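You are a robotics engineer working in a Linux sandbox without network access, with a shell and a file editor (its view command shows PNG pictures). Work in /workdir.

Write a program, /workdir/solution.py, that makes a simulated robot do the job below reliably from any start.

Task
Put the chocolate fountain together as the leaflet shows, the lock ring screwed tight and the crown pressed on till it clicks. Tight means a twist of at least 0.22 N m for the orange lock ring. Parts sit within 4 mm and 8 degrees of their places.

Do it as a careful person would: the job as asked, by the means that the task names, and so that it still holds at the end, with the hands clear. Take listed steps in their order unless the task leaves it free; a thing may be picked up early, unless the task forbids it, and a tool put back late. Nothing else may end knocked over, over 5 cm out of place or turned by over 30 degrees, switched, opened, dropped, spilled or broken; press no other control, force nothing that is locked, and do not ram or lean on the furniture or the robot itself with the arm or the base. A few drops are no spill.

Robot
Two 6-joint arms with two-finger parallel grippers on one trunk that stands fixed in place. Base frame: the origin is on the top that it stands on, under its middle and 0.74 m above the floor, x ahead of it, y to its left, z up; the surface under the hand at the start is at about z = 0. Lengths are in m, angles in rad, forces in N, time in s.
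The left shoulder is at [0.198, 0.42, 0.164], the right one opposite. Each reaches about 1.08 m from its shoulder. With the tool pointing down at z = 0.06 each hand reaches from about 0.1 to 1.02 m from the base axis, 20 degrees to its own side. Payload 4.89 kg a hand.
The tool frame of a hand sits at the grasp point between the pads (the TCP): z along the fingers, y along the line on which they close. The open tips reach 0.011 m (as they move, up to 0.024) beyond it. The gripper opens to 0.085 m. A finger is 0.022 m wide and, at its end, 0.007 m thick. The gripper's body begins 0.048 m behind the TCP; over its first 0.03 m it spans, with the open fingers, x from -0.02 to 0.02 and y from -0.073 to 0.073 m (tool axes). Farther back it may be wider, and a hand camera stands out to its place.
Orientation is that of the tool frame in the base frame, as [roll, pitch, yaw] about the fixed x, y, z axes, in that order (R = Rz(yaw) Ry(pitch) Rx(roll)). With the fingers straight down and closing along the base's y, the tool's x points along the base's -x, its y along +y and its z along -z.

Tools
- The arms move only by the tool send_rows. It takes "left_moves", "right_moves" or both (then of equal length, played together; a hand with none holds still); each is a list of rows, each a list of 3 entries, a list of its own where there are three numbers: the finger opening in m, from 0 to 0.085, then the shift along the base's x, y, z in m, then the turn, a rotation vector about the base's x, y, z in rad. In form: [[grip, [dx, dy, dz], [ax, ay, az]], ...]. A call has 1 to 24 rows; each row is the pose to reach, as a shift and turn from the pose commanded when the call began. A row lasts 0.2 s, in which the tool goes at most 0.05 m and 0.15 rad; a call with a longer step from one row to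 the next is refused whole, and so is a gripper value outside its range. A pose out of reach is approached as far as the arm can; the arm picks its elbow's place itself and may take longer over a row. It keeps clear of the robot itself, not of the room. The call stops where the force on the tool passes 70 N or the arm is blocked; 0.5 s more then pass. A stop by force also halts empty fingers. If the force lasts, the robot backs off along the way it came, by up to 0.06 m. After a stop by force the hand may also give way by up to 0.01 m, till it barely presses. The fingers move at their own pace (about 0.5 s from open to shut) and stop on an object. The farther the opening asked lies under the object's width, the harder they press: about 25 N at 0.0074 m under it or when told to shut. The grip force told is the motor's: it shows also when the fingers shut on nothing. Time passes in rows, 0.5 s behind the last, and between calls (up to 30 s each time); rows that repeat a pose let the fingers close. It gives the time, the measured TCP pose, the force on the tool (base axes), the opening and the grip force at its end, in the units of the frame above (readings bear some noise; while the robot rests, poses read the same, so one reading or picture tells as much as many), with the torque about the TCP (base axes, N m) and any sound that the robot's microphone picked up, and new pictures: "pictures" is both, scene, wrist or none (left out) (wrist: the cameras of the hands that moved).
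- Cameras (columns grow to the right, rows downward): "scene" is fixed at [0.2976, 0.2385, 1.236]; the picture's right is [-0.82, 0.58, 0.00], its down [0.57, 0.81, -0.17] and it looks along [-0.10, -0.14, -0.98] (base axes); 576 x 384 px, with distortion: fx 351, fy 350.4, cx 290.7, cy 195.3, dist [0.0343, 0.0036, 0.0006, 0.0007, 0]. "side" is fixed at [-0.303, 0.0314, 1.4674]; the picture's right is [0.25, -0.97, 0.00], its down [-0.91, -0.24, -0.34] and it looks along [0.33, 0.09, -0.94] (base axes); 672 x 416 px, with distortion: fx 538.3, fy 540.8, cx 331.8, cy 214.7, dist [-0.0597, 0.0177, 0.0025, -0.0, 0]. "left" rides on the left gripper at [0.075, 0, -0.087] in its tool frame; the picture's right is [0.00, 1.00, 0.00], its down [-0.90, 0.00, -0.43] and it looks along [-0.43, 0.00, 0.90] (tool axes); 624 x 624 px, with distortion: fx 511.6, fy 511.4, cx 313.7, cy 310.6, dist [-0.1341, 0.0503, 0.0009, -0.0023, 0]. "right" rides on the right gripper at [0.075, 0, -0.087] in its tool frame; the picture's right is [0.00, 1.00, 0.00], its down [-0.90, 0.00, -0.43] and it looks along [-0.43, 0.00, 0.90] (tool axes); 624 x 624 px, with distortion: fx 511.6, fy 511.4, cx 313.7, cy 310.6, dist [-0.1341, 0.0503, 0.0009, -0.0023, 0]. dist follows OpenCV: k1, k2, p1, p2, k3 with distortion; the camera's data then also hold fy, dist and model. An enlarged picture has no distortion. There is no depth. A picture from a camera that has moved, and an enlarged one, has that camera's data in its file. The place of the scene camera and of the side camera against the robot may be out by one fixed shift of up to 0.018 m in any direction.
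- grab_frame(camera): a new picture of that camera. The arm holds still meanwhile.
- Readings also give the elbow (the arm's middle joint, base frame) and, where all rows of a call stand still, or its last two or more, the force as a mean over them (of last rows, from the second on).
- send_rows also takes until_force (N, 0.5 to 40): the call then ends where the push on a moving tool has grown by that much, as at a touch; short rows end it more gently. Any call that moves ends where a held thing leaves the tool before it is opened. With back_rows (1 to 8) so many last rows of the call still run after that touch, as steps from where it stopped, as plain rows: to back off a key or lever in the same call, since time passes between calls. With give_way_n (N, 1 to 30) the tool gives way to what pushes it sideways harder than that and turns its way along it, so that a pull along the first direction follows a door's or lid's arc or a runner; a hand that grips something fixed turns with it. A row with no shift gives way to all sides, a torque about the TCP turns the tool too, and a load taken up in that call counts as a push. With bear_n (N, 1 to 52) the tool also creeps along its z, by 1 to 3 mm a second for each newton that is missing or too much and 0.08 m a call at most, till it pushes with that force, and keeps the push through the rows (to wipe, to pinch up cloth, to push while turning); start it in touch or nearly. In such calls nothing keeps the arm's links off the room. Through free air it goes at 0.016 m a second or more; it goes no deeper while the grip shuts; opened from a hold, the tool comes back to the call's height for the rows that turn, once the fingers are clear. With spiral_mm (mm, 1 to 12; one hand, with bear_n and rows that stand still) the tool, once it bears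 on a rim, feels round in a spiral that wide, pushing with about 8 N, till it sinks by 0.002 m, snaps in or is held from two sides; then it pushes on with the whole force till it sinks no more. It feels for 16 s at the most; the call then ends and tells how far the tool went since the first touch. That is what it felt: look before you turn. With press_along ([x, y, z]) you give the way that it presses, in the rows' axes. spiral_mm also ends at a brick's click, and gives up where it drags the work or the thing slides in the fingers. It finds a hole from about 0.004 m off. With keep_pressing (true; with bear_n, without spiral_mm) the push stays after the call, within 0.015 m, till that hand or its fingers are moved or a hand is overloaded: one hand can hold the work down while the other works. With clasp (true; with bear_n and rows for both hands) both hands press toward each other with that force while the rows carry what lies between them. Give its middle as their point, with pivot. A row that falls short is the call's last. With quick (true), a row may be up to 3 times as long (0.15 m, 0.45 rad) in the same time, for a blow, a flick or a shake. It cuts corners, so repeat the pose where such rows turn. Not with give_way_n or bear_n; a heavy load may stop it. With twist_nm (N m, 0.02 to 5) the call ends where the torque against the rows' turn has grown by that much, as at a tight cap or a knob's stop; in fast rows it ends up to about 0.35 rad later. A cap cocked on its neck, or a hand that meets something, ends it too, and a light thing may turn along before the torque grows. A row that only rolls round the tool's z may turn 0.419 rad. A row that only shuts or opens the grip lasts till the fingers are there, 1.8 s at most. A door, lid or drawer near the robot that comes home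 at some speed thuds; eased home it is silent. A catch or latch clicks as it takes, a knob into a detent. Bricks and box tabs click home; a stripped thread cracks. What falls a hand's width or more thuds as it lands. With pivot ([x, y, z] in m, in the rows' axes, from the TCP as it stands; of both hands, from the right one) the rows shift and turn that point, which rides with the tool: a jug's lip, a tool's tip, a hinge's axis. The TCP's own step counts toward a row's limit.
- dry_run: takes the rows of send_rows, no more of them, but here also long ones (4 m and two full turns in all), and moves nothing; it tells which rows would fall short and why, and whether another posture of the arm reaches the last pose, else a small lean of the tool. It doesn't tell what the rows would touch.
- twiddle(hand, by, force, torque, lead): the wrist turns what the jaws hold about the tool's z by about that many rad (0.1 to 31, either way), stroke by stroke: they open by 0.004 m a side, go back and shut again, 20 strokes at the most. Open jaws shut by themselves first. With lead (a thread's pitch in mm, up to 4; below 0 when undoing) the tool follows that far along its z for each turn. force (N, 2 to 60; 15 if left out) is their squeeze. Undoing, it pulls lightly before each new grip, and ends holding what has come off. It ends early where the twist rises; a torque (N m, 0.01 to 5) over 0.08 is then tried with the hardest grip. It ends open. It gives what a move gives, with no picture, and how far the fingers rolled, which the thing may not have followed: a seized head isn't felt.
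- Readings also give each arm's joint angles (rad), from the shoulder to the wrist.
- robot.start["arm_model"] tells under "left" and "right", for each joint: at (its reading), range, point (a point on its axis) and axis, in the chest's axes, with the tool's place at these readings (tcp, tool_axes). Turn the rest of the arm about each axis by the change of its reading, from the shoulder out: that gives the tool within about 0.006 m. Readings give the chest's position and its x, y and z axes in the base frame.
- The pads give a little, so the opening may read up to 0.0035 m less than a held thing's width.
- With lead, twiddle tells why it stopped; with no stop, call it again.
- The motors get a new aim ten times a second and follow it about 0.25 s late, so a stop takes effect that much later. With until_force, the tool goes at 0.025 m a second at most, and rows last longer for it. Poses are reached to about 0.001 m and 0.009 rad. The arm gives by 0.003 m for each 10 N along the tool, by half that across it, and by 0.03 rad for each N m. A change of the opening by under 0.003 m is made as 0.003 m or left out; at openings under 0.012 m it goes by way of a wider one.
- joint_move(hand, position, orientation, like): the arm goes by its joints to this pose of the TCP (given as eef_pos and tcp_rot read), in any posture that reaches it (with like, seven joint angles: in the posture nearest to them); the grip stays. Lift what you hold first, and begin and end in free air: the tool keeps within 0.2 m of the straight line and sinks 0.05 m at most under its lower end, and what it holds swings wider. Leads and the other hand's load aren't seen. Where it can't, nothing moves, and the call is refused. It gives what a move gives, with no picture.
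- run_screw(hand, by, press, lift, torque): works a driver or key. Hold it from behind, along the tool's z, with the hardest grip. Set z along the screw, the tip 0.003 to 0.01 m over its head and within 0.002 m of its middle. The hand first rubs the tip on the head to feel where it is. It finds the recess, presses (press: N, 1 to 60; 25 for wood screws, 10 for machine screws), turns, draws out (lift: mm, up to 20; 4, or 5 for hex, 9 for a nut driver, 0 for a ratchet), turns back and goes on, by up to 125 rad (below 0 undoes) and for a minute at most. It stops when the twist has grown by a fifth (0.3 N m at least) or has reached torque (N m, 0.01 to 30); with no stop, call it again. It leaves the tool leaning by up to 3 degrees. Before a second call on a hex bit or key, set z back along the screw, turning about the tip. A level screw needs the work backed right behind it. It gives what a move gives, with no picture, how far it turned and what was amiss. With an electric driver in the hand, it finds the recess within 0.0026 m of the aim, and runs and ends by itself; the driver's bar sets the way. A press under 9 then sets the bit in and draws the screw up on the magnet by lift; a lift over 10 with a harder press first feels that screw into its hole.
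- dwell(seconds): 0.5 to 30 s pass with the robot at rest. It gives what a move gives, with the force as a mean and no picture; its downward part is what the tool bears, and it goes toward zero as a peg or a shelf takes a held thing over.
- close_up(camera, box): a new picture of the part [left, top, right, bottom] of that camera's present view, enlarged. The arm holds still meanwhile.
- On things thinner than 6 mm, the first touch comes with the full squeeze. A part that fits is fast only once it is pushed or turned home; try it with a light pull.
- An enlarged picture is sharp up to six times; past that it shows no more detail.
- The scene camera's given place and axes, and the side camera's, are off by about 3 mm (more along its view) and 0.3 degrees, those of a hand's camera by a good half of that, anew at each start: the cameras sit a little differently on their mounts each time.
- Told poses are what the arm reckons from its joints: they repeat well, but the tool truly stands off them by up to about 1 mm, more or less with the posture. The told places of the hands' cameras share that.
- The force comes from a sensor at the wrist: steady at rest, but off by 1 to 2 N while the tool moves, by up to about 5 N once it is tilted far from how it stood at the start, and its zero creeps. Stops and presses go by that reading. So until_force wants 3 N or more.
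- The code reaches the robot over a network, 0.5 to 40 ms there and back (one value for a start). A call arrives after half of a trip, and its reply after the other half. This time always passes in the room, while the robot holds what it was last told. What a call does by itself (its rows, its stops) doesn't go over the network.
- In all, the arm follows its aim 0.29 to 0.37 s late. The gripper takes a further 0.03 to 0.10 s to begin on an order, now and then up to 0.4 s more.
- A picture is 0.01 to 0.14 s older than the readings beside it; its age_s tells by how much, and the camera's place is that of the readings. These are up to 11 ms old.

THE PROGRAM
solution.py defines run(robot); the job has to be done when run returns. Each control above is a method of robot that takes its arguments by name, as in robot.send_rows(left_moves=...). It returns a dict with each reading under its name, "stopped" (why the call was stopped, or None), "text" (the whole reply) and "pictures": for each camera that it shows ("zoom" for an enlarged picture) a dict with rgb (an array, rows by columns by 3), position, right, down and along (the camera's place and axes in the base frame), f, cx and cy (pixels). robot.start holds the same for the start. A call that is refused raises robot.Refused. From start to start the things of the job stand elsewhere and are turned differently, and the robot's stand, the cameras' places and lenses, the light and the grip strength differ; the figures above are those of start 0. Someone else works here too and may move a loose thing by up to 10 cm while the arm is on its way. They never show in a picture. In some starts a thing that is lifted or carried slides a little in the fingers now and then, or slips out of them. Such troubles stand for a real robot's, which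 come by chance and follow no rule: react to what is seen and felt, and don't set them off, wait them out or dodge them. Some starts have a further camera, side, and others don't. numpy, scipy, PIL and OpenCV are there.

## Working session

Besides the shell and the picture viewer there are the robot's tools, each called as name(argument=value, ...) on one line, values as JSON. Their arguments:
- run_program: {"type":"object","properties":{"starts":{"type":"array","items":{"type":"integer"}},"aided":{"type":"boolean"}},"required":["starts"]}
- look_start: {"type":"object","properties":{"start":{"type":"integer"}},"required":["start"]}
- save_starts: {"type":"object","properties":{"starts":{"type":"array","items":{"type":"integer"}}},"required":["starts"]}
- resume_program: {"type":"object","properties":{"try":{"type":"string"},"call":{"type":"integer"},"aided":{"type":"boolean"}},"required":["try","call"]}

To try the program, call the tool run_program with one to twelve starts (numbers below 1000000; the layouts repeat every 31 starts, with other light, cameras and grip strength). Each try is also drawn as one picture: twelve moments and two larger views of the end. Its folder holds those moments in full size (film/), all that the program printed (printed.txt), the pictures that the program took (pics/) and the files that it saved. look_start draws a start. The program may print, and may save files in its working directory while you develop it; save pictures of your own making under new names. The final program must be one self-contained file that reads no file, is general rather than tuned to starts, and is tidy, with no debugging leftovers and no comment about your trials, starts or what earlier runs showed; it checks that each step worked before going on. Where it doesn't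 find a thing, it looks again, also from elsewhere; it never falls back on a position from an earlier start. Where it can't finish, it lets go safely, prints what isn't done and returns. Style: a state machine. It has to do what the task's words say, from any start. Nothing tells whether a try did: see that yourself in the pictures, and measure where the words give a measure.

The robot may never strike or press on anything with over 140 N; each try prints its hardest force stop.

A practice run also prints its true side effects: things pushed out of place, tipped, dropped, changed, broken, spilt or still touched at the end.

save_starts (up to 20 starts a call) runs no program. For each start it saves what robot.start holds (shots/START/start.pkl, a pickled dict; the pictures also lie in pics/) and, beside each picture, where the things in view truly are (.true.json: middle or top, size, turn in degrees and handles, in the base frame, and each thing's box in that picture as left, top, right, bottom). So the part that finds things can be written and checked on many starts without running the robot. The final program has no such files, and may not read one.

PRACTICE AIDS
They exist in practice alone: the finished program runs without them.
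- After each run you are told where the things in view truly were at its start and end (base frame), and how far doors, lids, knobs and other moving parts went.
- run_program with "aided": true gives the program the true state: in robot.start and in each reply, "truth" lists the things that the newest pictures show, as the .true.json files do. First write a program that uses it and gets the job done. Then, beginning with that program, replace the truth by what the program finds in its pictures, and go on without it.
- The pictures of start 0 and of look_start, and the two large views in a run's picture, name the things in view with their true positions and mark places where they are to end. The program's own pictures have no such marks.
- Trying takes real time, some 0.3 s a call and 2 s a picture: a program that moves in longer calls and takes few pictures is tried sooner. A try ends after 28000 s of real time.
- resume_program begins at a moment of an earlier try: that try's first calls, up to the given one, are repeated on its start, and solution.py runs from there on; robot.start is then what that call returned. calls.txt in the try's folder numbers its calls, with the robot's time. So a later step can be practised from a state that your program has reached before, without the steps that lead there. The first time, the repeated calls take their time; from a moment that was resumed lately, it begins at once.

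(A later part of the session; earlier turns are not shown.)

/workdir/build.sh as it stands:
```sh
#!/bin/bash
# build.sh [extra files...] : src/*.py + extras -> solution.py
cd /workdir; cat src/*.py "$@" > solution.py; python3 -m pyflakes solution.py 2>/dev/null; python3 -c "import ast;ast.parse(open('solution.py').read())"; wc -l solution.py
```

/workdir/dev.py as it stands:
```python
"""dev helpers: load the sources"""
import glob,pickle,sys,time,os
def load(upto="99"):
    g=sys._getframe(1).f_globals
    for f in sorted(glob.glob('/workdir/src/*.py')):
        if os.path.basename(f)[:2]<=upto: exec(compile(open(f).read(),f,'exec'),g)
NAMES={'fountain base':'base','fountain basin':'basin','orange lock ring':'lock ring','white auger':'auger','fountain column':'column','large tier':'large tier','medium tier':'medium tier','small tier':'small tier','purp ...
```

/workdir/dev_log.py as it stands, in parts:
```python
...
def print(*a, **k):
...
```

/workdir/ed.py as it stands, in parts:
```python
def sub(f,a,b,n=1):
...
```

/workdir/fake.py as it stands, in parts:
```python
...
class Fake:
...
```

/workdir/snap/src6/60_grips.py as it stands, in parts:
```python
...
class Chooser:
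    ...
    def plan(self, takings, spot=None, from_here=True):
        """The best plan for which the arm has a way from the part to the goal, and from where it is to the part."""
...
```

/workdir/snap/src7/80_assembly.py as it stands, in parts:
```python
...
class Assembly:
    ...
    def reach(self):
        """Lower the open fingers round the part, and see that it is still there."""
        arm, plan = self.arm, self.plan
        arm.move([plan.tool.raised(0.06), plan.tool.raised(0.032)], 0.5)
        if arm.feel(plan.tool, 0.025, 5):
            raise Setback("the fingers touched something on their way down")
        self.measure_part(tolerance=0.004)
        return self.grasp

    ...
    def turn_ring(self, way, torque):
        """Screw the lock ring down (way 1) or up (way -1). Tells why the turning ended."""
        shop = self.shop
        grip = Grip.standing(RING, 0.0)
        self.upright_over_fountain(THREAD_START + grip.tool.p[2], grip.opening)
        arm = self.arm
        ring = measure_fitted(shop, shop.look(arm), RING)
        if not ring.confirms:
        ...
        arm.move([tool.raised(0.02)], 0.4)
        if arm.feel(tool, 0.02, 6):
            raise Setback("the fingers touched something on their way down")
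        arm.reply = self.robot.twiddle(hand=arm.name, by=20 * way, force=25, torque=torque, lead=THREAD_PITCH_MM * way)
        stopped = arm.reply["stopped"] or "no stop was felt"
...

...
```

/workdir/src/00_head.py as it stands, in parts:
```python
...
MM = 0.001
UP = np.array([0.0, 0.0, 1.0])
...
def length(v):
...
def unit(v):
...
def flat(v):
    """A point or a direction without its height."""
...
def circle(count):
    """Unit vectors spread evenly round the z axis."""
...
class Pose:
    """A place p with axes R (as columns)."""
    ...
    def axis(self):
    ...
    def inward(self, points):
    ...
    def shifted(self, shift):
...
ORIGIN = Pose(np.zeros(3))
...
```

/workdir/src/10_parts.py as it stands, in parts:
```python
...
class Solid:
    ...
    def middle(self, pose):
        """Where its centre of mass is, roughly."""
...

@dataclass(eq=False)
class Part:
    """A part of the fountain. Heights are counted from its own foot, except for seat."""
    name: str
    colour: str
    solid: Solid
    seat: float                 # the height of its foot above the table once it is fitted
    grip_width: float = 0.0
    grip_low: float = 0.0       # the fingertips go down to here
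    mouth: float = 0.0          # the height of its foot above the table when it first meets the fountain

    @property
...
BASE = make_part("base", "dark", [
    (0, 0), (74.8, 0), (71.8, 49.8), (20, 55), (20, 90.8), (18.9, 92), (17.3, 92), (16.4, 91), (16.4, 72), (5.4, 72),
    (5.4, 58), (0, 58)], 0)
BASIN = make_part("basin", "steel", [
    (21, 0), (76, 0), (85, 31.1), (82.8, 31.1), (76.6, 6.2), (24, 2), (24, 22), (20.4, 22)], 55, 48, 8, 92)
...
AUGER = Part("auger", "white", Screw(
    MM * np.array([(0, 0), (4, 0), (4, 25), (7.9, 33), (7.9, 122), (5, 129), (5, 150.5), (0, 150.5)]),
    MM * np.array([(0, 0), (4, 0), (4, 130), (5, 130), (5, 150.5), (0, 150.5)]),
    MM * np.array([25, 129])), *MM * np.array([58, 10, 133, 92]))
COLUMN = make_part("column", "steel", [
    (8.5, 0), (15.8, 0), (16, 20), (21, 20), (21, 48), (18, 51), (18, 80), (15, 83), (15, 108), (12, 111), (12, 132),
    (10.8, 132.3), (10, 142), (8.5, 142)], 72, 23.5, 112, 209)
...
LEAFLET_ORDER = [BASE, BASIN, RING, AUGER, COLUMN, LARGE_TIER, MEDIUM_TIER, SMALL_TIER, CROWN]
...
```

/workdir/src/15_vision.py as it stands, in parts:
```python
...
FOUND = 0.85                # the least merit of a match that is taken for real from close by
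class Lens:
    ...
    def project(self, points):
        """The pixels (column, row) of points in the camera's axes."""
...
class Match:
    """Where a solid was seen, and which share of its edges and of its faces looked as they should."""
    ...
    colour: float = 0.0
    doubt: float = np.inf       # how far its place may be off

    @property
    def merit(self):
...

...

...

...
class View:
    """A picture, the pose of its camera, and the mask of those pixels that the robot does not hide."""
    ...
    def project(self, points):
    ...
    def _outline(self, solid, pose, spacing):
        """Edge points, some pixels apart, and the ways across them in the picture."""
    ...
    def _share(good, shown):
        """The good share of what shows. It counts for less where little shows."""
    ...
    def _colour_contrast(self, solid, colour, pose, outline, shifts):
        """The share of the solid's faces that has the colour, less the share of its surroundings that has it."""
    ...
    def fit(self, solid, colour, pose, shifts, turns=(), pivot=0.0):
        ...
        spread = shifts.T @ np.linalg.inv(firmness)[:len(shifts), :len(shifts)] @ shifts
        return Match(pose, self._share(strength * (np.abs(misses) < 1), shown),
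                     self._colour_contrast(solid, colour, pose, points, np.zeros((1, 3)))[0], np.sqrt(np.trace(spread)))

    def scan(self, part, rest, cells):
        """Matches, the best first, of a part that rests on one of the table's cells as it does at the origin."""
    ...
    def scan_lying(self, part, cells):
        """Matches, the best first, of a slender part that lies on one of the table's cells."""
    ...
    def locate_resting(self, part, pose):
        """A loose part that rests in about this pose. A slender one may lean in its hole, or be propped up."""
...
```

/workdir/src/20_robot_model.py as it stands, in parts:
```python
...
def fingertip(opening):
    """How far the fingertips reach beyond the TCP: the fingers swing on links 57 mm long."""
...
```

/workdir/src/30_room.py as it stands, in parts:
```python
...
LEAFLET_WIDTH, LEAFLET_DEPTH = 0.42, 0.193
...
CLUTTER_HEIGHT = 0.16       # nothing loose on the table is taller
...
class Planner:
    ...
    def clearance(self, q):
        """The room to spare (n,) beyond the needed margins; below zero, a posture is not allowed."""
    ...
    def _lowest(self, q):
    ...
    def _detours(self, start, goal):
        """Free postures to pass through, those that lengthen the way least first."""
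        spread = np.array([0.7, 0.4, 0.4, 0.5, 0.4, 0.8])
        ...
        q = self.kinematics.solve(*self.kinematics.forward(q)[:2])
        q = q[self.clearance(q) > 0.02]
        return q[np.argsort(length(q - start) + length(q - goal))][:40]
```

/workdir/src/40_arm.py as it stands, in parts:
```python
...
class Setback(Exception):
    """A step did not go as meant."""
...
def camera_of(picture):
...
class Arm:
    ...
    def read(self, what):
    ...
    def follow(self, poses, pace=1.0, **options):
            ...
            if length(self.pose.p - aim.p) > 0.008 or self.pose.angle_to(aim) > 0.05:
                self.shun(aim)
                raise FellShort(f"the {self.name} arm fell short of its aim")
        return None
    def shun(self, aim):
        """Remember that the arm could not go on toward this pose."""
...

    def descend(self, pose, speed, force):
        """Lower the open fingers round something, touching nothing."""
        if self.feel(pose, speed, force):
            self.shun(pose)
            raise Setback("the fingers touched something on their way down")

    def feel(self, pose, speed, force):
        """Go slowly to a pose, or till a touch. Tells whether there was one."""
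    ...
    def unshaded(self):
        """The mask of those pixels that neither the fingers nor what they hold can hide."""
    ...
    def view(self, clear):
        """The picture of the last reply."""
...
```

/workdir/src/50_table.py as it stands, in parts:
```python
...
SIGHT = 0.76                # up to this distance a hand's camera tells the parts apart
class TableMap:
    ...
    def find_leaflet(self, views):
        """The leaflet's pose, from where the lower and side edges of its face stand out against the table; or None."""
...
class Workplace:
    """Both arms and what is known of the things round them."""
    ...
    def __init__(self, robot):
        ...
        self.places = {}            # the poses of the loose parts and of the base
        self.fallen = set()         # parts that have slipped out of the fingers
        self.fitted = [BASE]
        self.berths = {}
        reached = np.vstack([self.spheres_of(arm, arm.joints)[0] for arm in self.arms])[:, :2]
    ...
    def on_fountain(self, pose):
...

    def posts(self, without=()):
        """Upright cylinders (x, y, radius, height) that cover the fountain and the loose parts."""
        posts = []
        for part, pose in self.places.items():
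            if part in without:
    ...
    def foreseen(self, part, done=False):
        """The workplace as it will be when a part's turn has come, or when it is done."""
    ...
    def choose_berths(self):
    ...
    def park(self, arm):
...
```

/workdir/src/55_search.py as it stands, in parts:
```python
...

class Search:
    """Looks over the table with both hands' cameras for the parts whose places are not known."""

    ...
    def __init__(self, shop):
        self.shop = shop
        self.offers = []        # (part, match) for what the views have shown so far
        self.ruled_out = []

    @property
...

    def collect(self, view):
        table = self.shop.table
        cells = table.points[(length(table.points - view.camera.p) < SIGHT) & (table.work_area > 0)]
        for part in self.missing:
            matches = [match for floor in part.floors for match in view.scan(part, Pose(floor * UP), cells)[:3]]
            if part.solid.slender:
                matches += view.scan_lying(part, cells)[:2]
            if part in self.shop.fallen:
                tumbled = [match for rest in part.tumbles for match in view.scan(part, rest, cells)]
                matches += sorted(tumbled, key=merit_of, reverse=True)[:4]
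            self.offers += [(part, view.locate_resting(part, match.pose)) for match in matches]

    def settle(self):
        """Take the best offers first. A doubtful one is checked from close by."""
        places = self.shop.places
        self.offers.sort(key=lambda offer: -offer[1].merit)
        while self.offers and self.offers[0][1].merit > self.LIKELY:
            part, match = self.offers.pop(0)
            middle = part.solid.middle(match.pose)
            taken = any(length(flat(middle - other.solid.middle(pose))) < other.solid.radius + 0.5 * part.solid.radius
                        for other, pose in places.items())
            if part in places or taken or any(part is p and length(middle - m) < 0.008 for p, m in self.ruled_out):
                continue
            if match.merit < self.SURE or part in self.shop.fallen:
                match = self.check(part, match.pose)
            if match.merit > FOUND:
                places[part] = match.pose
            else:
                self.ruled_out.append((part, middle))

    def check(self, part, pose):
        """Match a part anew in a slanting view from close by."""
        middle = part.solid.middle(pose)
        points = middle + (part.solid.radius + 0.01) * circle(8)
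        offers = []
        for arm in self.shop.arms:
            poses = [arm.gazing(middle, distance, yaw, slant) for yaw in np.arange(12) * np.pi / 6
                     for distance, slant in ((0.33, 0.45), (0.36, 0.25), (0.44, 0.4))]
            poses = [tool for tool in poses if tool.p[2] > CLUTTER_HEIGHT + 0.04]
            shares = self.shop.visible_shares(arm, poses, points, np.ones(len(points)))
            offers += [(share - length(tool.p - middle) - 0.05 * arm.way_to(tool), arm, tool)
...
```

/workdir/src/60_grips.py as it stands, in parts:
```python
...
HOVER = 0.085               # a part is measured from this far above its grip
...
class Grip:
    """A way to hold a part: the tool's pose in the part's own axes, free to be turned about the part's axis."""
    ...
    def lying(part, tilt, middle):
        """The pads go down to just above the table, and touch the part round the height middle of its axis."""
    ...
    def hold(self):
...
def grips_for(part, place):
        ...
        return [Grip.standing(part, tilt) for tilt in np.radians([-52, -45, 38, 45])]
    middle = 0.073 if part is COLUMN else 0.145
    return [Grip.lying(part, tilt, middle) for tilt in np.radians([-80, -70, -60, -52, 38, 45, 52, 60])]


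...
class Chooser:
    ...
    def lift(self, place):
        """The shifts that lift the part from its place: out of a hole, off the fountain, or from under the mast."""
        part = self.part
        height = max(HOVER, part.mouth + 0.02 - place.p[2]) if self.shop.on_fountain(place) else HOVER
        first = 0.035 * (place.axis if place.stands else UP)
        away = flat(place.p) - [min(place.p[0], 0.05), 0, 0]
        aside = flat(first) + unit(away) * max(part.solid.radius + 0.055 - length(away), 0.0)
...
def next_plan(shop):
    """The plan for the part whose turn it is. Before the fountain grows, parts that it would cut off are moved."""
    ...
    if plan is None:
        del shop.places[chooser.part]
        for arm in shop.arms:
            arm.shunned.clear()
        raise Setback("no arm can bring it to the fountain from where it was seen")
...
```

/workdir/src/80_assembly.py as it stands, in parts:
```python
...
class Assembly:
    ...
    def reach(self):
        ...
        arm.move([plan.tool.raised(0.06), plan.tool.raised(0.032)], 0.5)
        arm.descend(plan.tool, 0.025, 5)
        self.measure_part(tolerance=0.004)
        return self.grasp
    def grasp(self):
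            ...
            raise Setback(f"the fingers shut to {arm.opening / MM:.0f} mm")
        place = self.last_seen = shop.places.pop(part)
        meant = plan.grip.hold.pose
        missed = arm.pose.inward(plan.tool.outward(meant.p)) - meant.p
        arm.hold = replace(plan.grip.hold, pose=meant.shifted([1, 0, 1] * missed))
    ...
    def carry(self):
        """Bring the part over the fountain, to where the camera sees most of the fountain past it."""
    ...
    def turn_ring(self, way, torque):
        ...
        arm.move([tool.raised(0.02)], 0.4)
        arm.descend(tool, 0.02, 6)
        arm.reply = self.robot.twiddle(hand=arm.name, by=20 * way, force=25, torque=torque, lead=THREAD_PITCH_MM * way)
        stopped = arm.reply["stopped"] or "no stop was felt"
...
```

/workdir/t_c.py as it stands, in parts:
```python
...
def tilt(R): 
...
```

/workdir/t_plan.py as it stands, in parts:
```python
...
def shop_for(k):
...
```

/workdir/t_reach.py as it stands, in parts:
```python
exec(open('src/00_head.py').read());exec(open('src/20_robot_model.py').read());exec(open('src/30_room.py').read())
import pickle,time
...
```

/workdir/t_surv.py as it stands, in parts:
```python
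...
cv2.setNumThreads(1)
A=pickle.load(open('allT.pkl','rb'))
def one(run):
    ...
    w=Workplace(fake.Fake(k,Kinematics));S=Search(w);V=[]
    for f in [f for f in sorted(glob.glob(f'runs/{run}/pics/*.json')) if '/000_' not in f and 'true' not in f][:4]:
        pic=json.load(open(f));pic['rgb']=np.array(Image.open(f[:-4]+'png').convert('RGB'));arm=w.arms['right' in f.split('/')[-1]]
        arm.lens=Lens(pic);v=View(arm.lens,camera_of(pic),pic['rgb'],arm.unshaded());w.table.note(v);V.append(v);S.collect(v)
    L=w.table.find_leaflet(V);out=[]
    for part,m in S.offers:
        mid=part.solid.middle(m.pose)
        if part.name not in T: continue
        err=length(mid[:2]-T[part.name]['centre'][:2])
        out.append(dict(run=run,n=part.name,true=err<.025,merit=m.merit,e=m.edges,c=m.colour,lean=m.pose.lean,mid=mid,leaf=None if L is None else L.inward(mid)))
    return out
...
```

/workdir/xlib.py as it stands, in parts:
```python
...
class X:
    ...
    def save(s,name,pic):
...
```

```bash
cd /workdir && cat > t_false.py <<'EOF'
from dev import *;load('55')
import json,fake
from PIL import Image
A=pickle.load(open('allT.pkl','rb'));tiles=[]
for run in sys.argv[1:]:
    k=int(run.split('start')[1])%31;T={NAMES[n]:t for n,t in A[k].items() if n in NAMES}
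    w=Workplace(fake.Fake(k,Kinematics));S=Search(w);best={}
    for p in LEAFLET_ORDER:
        if p is not AUGER: w.places[p]=ORIGIN
    for f in [f for f in sorted(glob.glob(f'runs/{run}/pics/*.json')) if '/000_' not in f and 'true' not in f][:4]:
        pic=json.load(open(f));pic['rgb']=np.array(Image.open(f[:-4]+'png').convert('RGB'));arm=w.arms['right' in f.split('/')[-1]]
        arm.lens=Lens(pic);v=View(arm.lens,camera_of(pic),pic['rgb'],arm.unshaded());S.offers=[];S.collect(v)
        for part,m in S.offers:
            t=length(part.solid.middle(m.pose)[:2]-T['auger']['centre'][:2])<.025
            if t not in best or m.merit>best[t][1].merit: best[t]=(v,m)
    for t in (True,False):
        v,m=best[t];c=v.project(AUGER.solid.middle(m.pose));M=np.array([[2,0,120-2*c[0]],[0,2,140-2*c[1]]])
        im=cv2.warpAffine(v.rgb,M,(240,280),flags=cv2.INTER_CUBIC)
        for q in v.project(v._outline(AUGER.solid,m.pose,4)[0]): cv2.circle(im,tuple((M@[*q,1]).round().astype(int)),0,(255,0,0),1)
        cv2.putText(im,f'{run[9:]} {t} e{m.edges:.2f} c{m.colour:.2f}',(2,12),0,.42,(255,255,0),1);tiles.append(im)
while len(tiles)%4: tiles.append(0*tiles[0])
Image.fromarray(np.vstack([np.hstack(tiles[i:i+4]) for i in range(0,len(tiles),4)])).save('m.png')
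EOF
OMP_NUM_THREADS=1 python3 t_false.py 026_start1 026_start13 026_start5 022_start151 022_start171 022_start141
```

```text
(no output)
```

View /workdir/m.png

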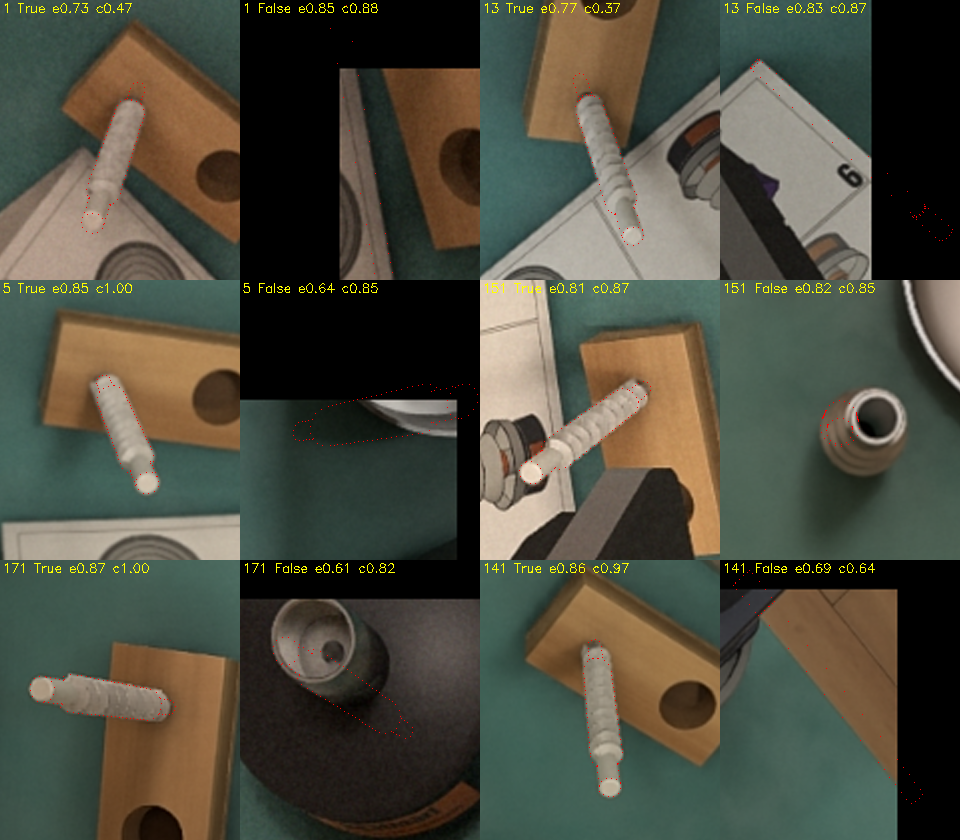

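```bash
cd /workdir && cp -r src snap/src8 && python3 - <<'EOF'
from ed import sub
# vision: how much of the outline showed
sub('src/15_vision.py','''    doubt: float = np.inf       # how far its place may be off
''','''    doubt: float = np.inf       # how far its place may be off
    shown: float = 0.0          # the share of its outline that was in view
''')
sub('src/15_vision.py','''        return Match(pose, self._share(strength * (np.abs(misses) < 1), shown),
                     self._colour_contrast(solid, colour, pose, points, np.zeros((1, 3)))[0], np.sqrt(np.trace(spread)))''',
'''        edges = self._share(strength * (np.abs(misses) < 1), shown)
        contrast = self._colour_contrast(solid, colour, pose, points, np.zeros((1, 3)))[0]
        return Match(pose, edges, contrast, np.sqrt(np.trace(spread)), shown.mean())''')
sub('src/55_search.py','''    def settle(self):
        """Take the best offers first. A doubtful one is checked from close by."""
        places = self.shop.places
        self.offers.sort(key=lambda offer: -offer[1].merit)
        while self.offers and self.offers[0][1].merit > self.LIKELY:
            part, match = self.offers.pop(0)
            middle = part.solid.middle(match.pose)
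            taken = any(length(flat(middle - other.solid.middle(pose))) < other.solid.radius + 0.5 * part.solid.radius
                        for other, pose in places.items())
            if part in places or taken or any(part is p and length(middle - m) < 0.008 for p, m in self.ruled_out):
                continue
            if match.merit < self.SURE or part in self.shop.fallen:
                match = self.check(part, match.pose)
            if match.merit > FOUND:
                places[part] = match.pose
            else:
                self.ruled_out.append((part, middle))
''','''    def promise(self, offer):
        """An offer's merit, less something if it was half out of view, or if the part is not expected to lie."""
        part, match = offer
        return match.merit - 0.5 * max(0.8 - match.shown, 0) - 0.25 * (match.pose.lies and part not in self.shop.fallen)

    def has_room(self, part, middle):
        """Can the part be there? The leaflet shows pictures of the parts, and another part may have the place."""
        shop = self.shop
        if shop.leaflet is not None:
            x, y, _ = shop.leaflet.inward(middle)
            if x > -0.015 and abs(y) < LEAFLET_WIDTH / 2 + 0.015:
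                return False
        return (all(length(flat(middle - other.solid.middle(pose))) > other.solid.radius + 0.5 * part.solid.radius
                    for other, pose in shop.places.items())
                and all(length(middle - spot) > 0.008 for other, spot in self.ruled_out if other is part))

    def settle(self):
        """Take the best offers first. A part that is doubtful, slender or fallen is checked from close by."""
        shop = self.shop
        self.offers.sort(key=self.promise, reverse=True)
        while self.offers and self.promise(self.offers[0]) > self.LIKELY:
            part, match = offer = self.offers.pop(0)
            middle = part.solid.middle(match.pose)
            if part in shop.places or not self.has_room(part, middle):
                continue
            if self.promise(offer) < self.SURE or part.solid.slender or part in shop.fallen:
                match = self.check(part, match.pose)
            if match.merit > FOUND:
                shop.places[part] = match.pose
            else:
                self.ruled_out.append((part, middle))
''')
sub('src/30_room.py','''        q = q[self.clearance(q) > 0.02]
''','''        q = q[self.clearance(q) > 0.02]
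        q = q[self._lowest(q) > CLUTTER_HEIGHT + 0.03]
''')
sub('src/30_room.py','"""Free postures to pass through, those that lengthen the way least first."""','"""Free and high postures to pass through, those that lengthen the way least first."""')
# bumps
sub('src/40_arm.py','''    def descend(self, pose, speed, force):
        """Lower the open fingers round something, touching nothing."""
        if self.feel(pose, speed, force):
            self.shun(pose)
            raise Setback("the fingers touched something on their way down")

''','')
sub('src/40_arm.py','''                self.shun(aim)
''','''                self.shun(aim)
''')
sub('src/50_table.py','''        self.fallen = set()         # parts that have slipped out of the fingers
''','''        self.fallen = set()         # parts that have slipped out of the fingers
        self.bumps = []             # thin posts where the fingers have met something
''')
sub('src/50_table.py','''        """Upright cylinders (x, y, radius, height) that cover the fountain and the loose parts."""
        posts = []
''','''        """Upright cylinders (x, y, radius, height) that cover the fountain, the loose parts and the bumps."""
        posts = list(self.bumps)
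''')
sub('src/50_table.py','''    def posts(self, without=()):
''','''    def note_bump(self, arm):
        """Either finger may have met it."""
        for side in (-1, 1):
            x, y, z = arm.pose.outward([0, side * (arm.opening / 2 + 0.01), fingertip(arm.opening)])
            self.bumps.append((x, y, MM, z))

    def posts(self, without=()):
''')
sub('src/80_assembly.py','''        arm.descend(plan.tool, 0.025, 5)
''','''        if arm.feel(plan.tool, 0.025, 5):
            self.shop.note_bump(arm)
            raise Setback("the fingers met something on their way down")
''')
sub('src/80_assembly.py','''        arm.descend(tool, 0.02, 6)
''','''        if arm.feel(tool, 0.02, 6):
            raise Setback("the fingers do not get down round it")
''')
sub('src/80_assembly.py','''        place = self.last_seen = shop.places.pop(part)
        meant''','''        place = self.last_seen = shop.places.pop(part)
        shop.bumps.clear()
        meant''')
sub('src/60_grips.py','''        del shop.places[chooser.part]
''','''        del shop.places[chooser.part]
        shop.bumps.clear()
''')
sub('src/60_grips.py','''    middle = 0.073 if part is COLUMN else 0.145
    return [Grip.lying(part, tilt, middle) for tilt in np.radians([-80, -70, -60, -52, 38, 45, 52, 60])]''',
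'''    return [Grip.lying(part, tilt, middle) for tilt in np.radians([-80, -70, -60, -52, 38, 45, 52, 60])
            for middle in ([0.073] if part is COLUMN else [0.145, 0.105])]''')
sub('src/60_grips.py','''        """The shifts that lift the part from its place: out of a hole, off the fountain, or from under the mast."""
        part = self.part
        height = max(HOVER, part.mouth + 0.02 - place.p[2]) if self.shop.on_fountain(place) else HOVER
        first = 0.035 * (place.axis if place.stands else UP)
        away''','''        """The shifts that lift the part: out of a hole, off the fountain, or from under the basin or the mast."""
        part, fountain = self.part, self.shop.places[BASE].p
        height = max(HOVER, part.mouth + 0.02 - place.p[2]) if self.shop.on_fountain(place) else HOVER
        first = 0.035 * (place.axis if place.stands else UP)
        if place.p[2] < 0.04 and not (place.stands and part.solid.slender):
            spine = place.outward(np.linspace(0, part.solid.height, 12)[:, None] * UP)
            outward = min((flat(point - fountain) for point in spine), key=length)
            first = first + unit(outward) * max(BASIN.solid.radius + part.solid.radius + 0.012 - length(outward), 0.0)
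        away''')
EOF
grep -n "shun" src/*.py; sed -n 1,3p ed.py
cat > t_d.py <<'EOF'
"""given lying auger poses: layout x y heading_deg"""
from t_c import *
def go(job):
    k,x,y,h=job;part=AUGER;w=shop_for(k)
    for a in w.arms+w.arms[:1]: w.choose_berths();w.park(a)
    w=w.foreseen(part);a=np.radians(h);pose=part.solid.lying(np.array([np.cos(a),np.sin(a),0]));w.places[part]=pose.shifted(np.array([x,y,0])-flat(pose.outward(.0755*UP)));line=str(job)+f' leaflet {w.leaflet.inward(w.places[part].outward([[0,0,0],[0,0,.15]]))[:,:2].round(3).tolist()}';t0=time.time()
    for step in range(5):
        try: plan=next_plan(w)
        except Setback: line+=' NONE';break
        line+=f' | {plan.arm.name[0]} {tilt(plan.tool.R)}>{tilt(plan.put.R)} w{plan.grip.width:.3f} {plan.spot if plan.spot is None else plan.spot[:2].round(2)}'
        if plan.spot is None: break
        w.places[part]=plan.put.carry(plan.grip.hold.pose)
    print(line,f'{time.time()-t0:.0f}s',flush=True)
if __name__=='__main__':
    jobs=[]
    for s in (2,4,5,13,7,3):
        F=[f for f in pickle.load(open(f'runs/026_start{s}/fits.pkl','rb')) if f['name']=='auger' and f['truth'] and f['truth']['tilt']>45]
        f=F[-1];p=Pose(*f['pose']);c=p.outward(.0755*UP);jobs.append((s,*c[:2].round(3).tolist(),round(np.degrees(np.arctan2(p.axis[1],p.axis[0])))))
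    Pool(2).map(go,jobs,1)
EOF
OMP_NUM_THREADS=1 python3 t_d.py
```

```text
src/30_room.py:43:    SHUN = 0.15                 # the joints keep this far from a shunned posture
src/30_room.py:45:    def __init__(self, kinematics, shunned, room, hand_room, opening, load=None):
src/30_room.py:47:        self.kinematics, self.shunned, self.room, self.hand_room = kinematics, shunned, room, hand_room
src/30_room.py:75:        gaps += [0.1 * (length(q - posture) - self.SHUN) for posture in self.shunned]
src/40_arm.py:64:        self.shunned = []           # postures that it has failed to get to
src/40_arm.py:144:                self.shun(aim)
src/40_arm.py:148:    def shun(self, aim):
src/40_arm.py:151:        self.shunned.append(self.joints + Planner.SHUN * unit(way))
src/50_table.py:134:        return Planner(arm.kinematics, arm.shunned, *rooms, opening, hold and hold.spheres())
src/60_grips.py:258:            arm.shunned.clear()
def sub(f,a,b,n=1):
    s=open(f).read(); assert s.count(a)>=1,(f,a); open(f,'w').write(s.replace(a,b) if n==0 else s.replace(a,b,n))
(2, 0.59, -0.143, -175) leaflet [[0.12, -0.286], [-0.03, -0.27]] | l -38.0>52.0 w0.010 None 1s
(5, 0.533, -0.274, -78) leaflet [[-0.028, -0.11], [-0.002, -0.258]] | r -30.0>60.0 w0.010 None 1s
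(13, 0.388, 0.049, 1) leaflet [[-0.289, 0.023], [-0.139, 0.025]] | r -30.0>60.0 w0.016 None 1s
(4, 0.497, -0.333, -54) leaflet [[-0.062, -0.188], [0.011, -0.319]] NONE 5s
(3, 0.467, -0.185, -145) leaflet [[-0.055, -0.101], [-0.189, -0.169]] | l 10.0>-80.0 w0.016 None 1s
(7, 0.495, -0.252, 91) leaflet [[-0.029, -0.333], [-0.029, -0.183]] | r -20.0>-20.0 w0.016 [0.35 0.2 ] | l 10.0>-80.0 w0.016 None 7s
```

```bash
cd /workdir && python3 - <<'EOF'
from ed import sub
sub('t_surv.py',"L=w.table.find_leaflet(V);out=[]","L=w.leaflet=w.table.find_leaflet(V);out=[]")
sub('t_surv.py',"if part.name not in T: continue","if part.name not in T or not S.has_room(part,mid): continue")
sub('t_surv.py',"merit=m.merit","merit=S.promise((part,m))")
EOF
OMP_NUM_THREADS=1 timeout 570 python3 t_surv.py 026 018 020_start134 020_start148 022_start15 022_start14
```

```text
026_start1 | auger true 0.97 false 0.87 e0.62 lean8 [ 0.36 -0.39] leaf [-0.17  -0.553] | small tier true 0.00 false 0.82 e0.55 lean0 [0.47 0.01] leaf [-0.071 -0.148]
026_start13 | auger true 0.96 false 0.89 e0.51 lean4 [ 0.18 -0.26] leaf None
026_start2
026_start3 | auger true 1.35 false 0.97 e0.63 lean6 [ 0.11 -0.18] leaf [-0.478 -0.082]
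026_start4
026_start5
026_start7
026_start9
018_start1
018_start10 | auger true 1.27 false 1.00 e0.64 lean5 [ 0.21 -0.18] leaf [-0.334 -0.292]
018_start18 | column true 0.95
018_start21 | column true 0.94 false 0.83 e0.46 lean7 [0.46 0.12] leaf [-0.151 -0.03 ]
018_start26
018_start29 | auger true 1.27 false 0.96 e0.66 lean2 [ 0.19 -0.32] leaf [-0.336 -0.546]
020_start134 | auger true 1.39 false 0.99 e0.67 lean6 [ 0.19 -0.22] leaf [-0.364 -0.319]
020_start148 | column true 0.97 false 0.76 e0.59 lean0 [0.35 0.02] leaf [-0.211  0.067]
022_start151 | auger true 1.24 false 1.25 e0.82 lean7 [0.36 0.31] leaf [-0.15   0.301]
022_start154 | auger true 1.36 false 0.98 e0.73 lean4 [0.38 0.41] leaf [-0.172  0.2  ]
022_start140 | auger true 1.34 false 1.08 e0.85 lean3 [0.44 0.06] leaf [-0.166  0.09 ]
022_start141 | lock ring true 0.00 | auger true 1.34 false 0.97 e0.66 lean1 [0.28 0.39] leaf [-0.2    0.319] | column true 0.93 false 0.86 e0.45 lean0 [0.38 0.14] leaf [-0.181  0.048]
```

```bash
cd /workdir && python3 - <<'EOF'
s=open('src/55_search.py').read()
a=s.index('    def collect(self, view):');b=s.index('    def check(self, part, pose):')
s=s[:a]+'''    def collect(self, view):
        """A match promises less if it was half out of view, or if the part is not expected to lie."""
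        table = self.shop.table
        cells = table.points[(length(table.points - view.camera.p) < SIGHT) & (table.work_area > 0)]
        for part in self.missing:
            fallen = part in self.shop.fallen
            matches = [match for floor in part.floors for match in view.scan(part, Pose(floor * UP), cells)[:3]]
            if part.solid.slender:
                matches += view.scan_lying(part, cells)[:2]
            if fallen:
                tumbled = [match for rest in part.tumbles for match in view.scan(part, rest, cells)]
                matches += sorted(tumbled, key=merit_of, reverse=True)[:4]
            for rough in matches:
                match = view.locate_resting(part, rough.pose)
                promise = match.merit - 0.5 * max(0.8 - match.shown, 0) - 0.25 * (match.pose.lies and not fallen)
                sure = promise > self.SURE and not (fallen or part.solid.slender)
                if promise > self.LIKELY:
                    self.offers.append(Offer(part, match.pose, promise, sure))

    def has_room(self, part, middle):
        """Can the part be there? The leaflet shows pictures of the parts, and another part may have the place."""
        shop = self.shop
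        if shop.leaflet is not None:
            x, y, _ = shop.leaflet.inward(middle)
            if x > -0.015 and abs(y) < LEAFLET_WIDTH / 2 + 0.015:
                return False
        return all(length(flat(middle - other.solid.middle(pose))) > other.solid.radius + 0.5 * part.solid.radius
                   for other, pose in shop.places.items())

    def settle(self):
        """Take the best offers first. One that is not sure is checked from close by, and then competes anew."""
        places = self.shop.places
        while self.offers:
            offer = max(self.offers, key=lambda offer: offer.promise)
            self.offers.remove(offer)
            part, middle = offer.part, offer.part.solid.middle(offer.pose)
            if part in places or not self.has_room(part, middle):
                continue
            if offer.sure:
                places[part] = offer.pose
            elif all(length(middle - spot) > 0.01 for other, spot in self.checked if other is part):
                self.checked.append((part, middle))
                match = self.check(part, offer.pose)
                if match.merit > FOUND:
                    self.offers.append(Offer(part, match.pose, match.merit, sure=True))

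'''+s[b:]
s=s.replace('''class Search:
''','''@dataclass(eq=False)
class Offer:
    """A place where a part seems to be."""
    part: Part
    pose: Pose
    promise: float
    sure: bool


class Search:
''').replace('''        self.offers = []        # (part, match) for what the views have shown so far
        self.ruled_out = []
''','''        self.offers = []
        self.checked = []       # (part, place) for what has been looked at from close by
''')
open('src/55_search.py','w').write(s)
EOF
./build.sh dev_log.py
```

```text
2273 solution.py
```

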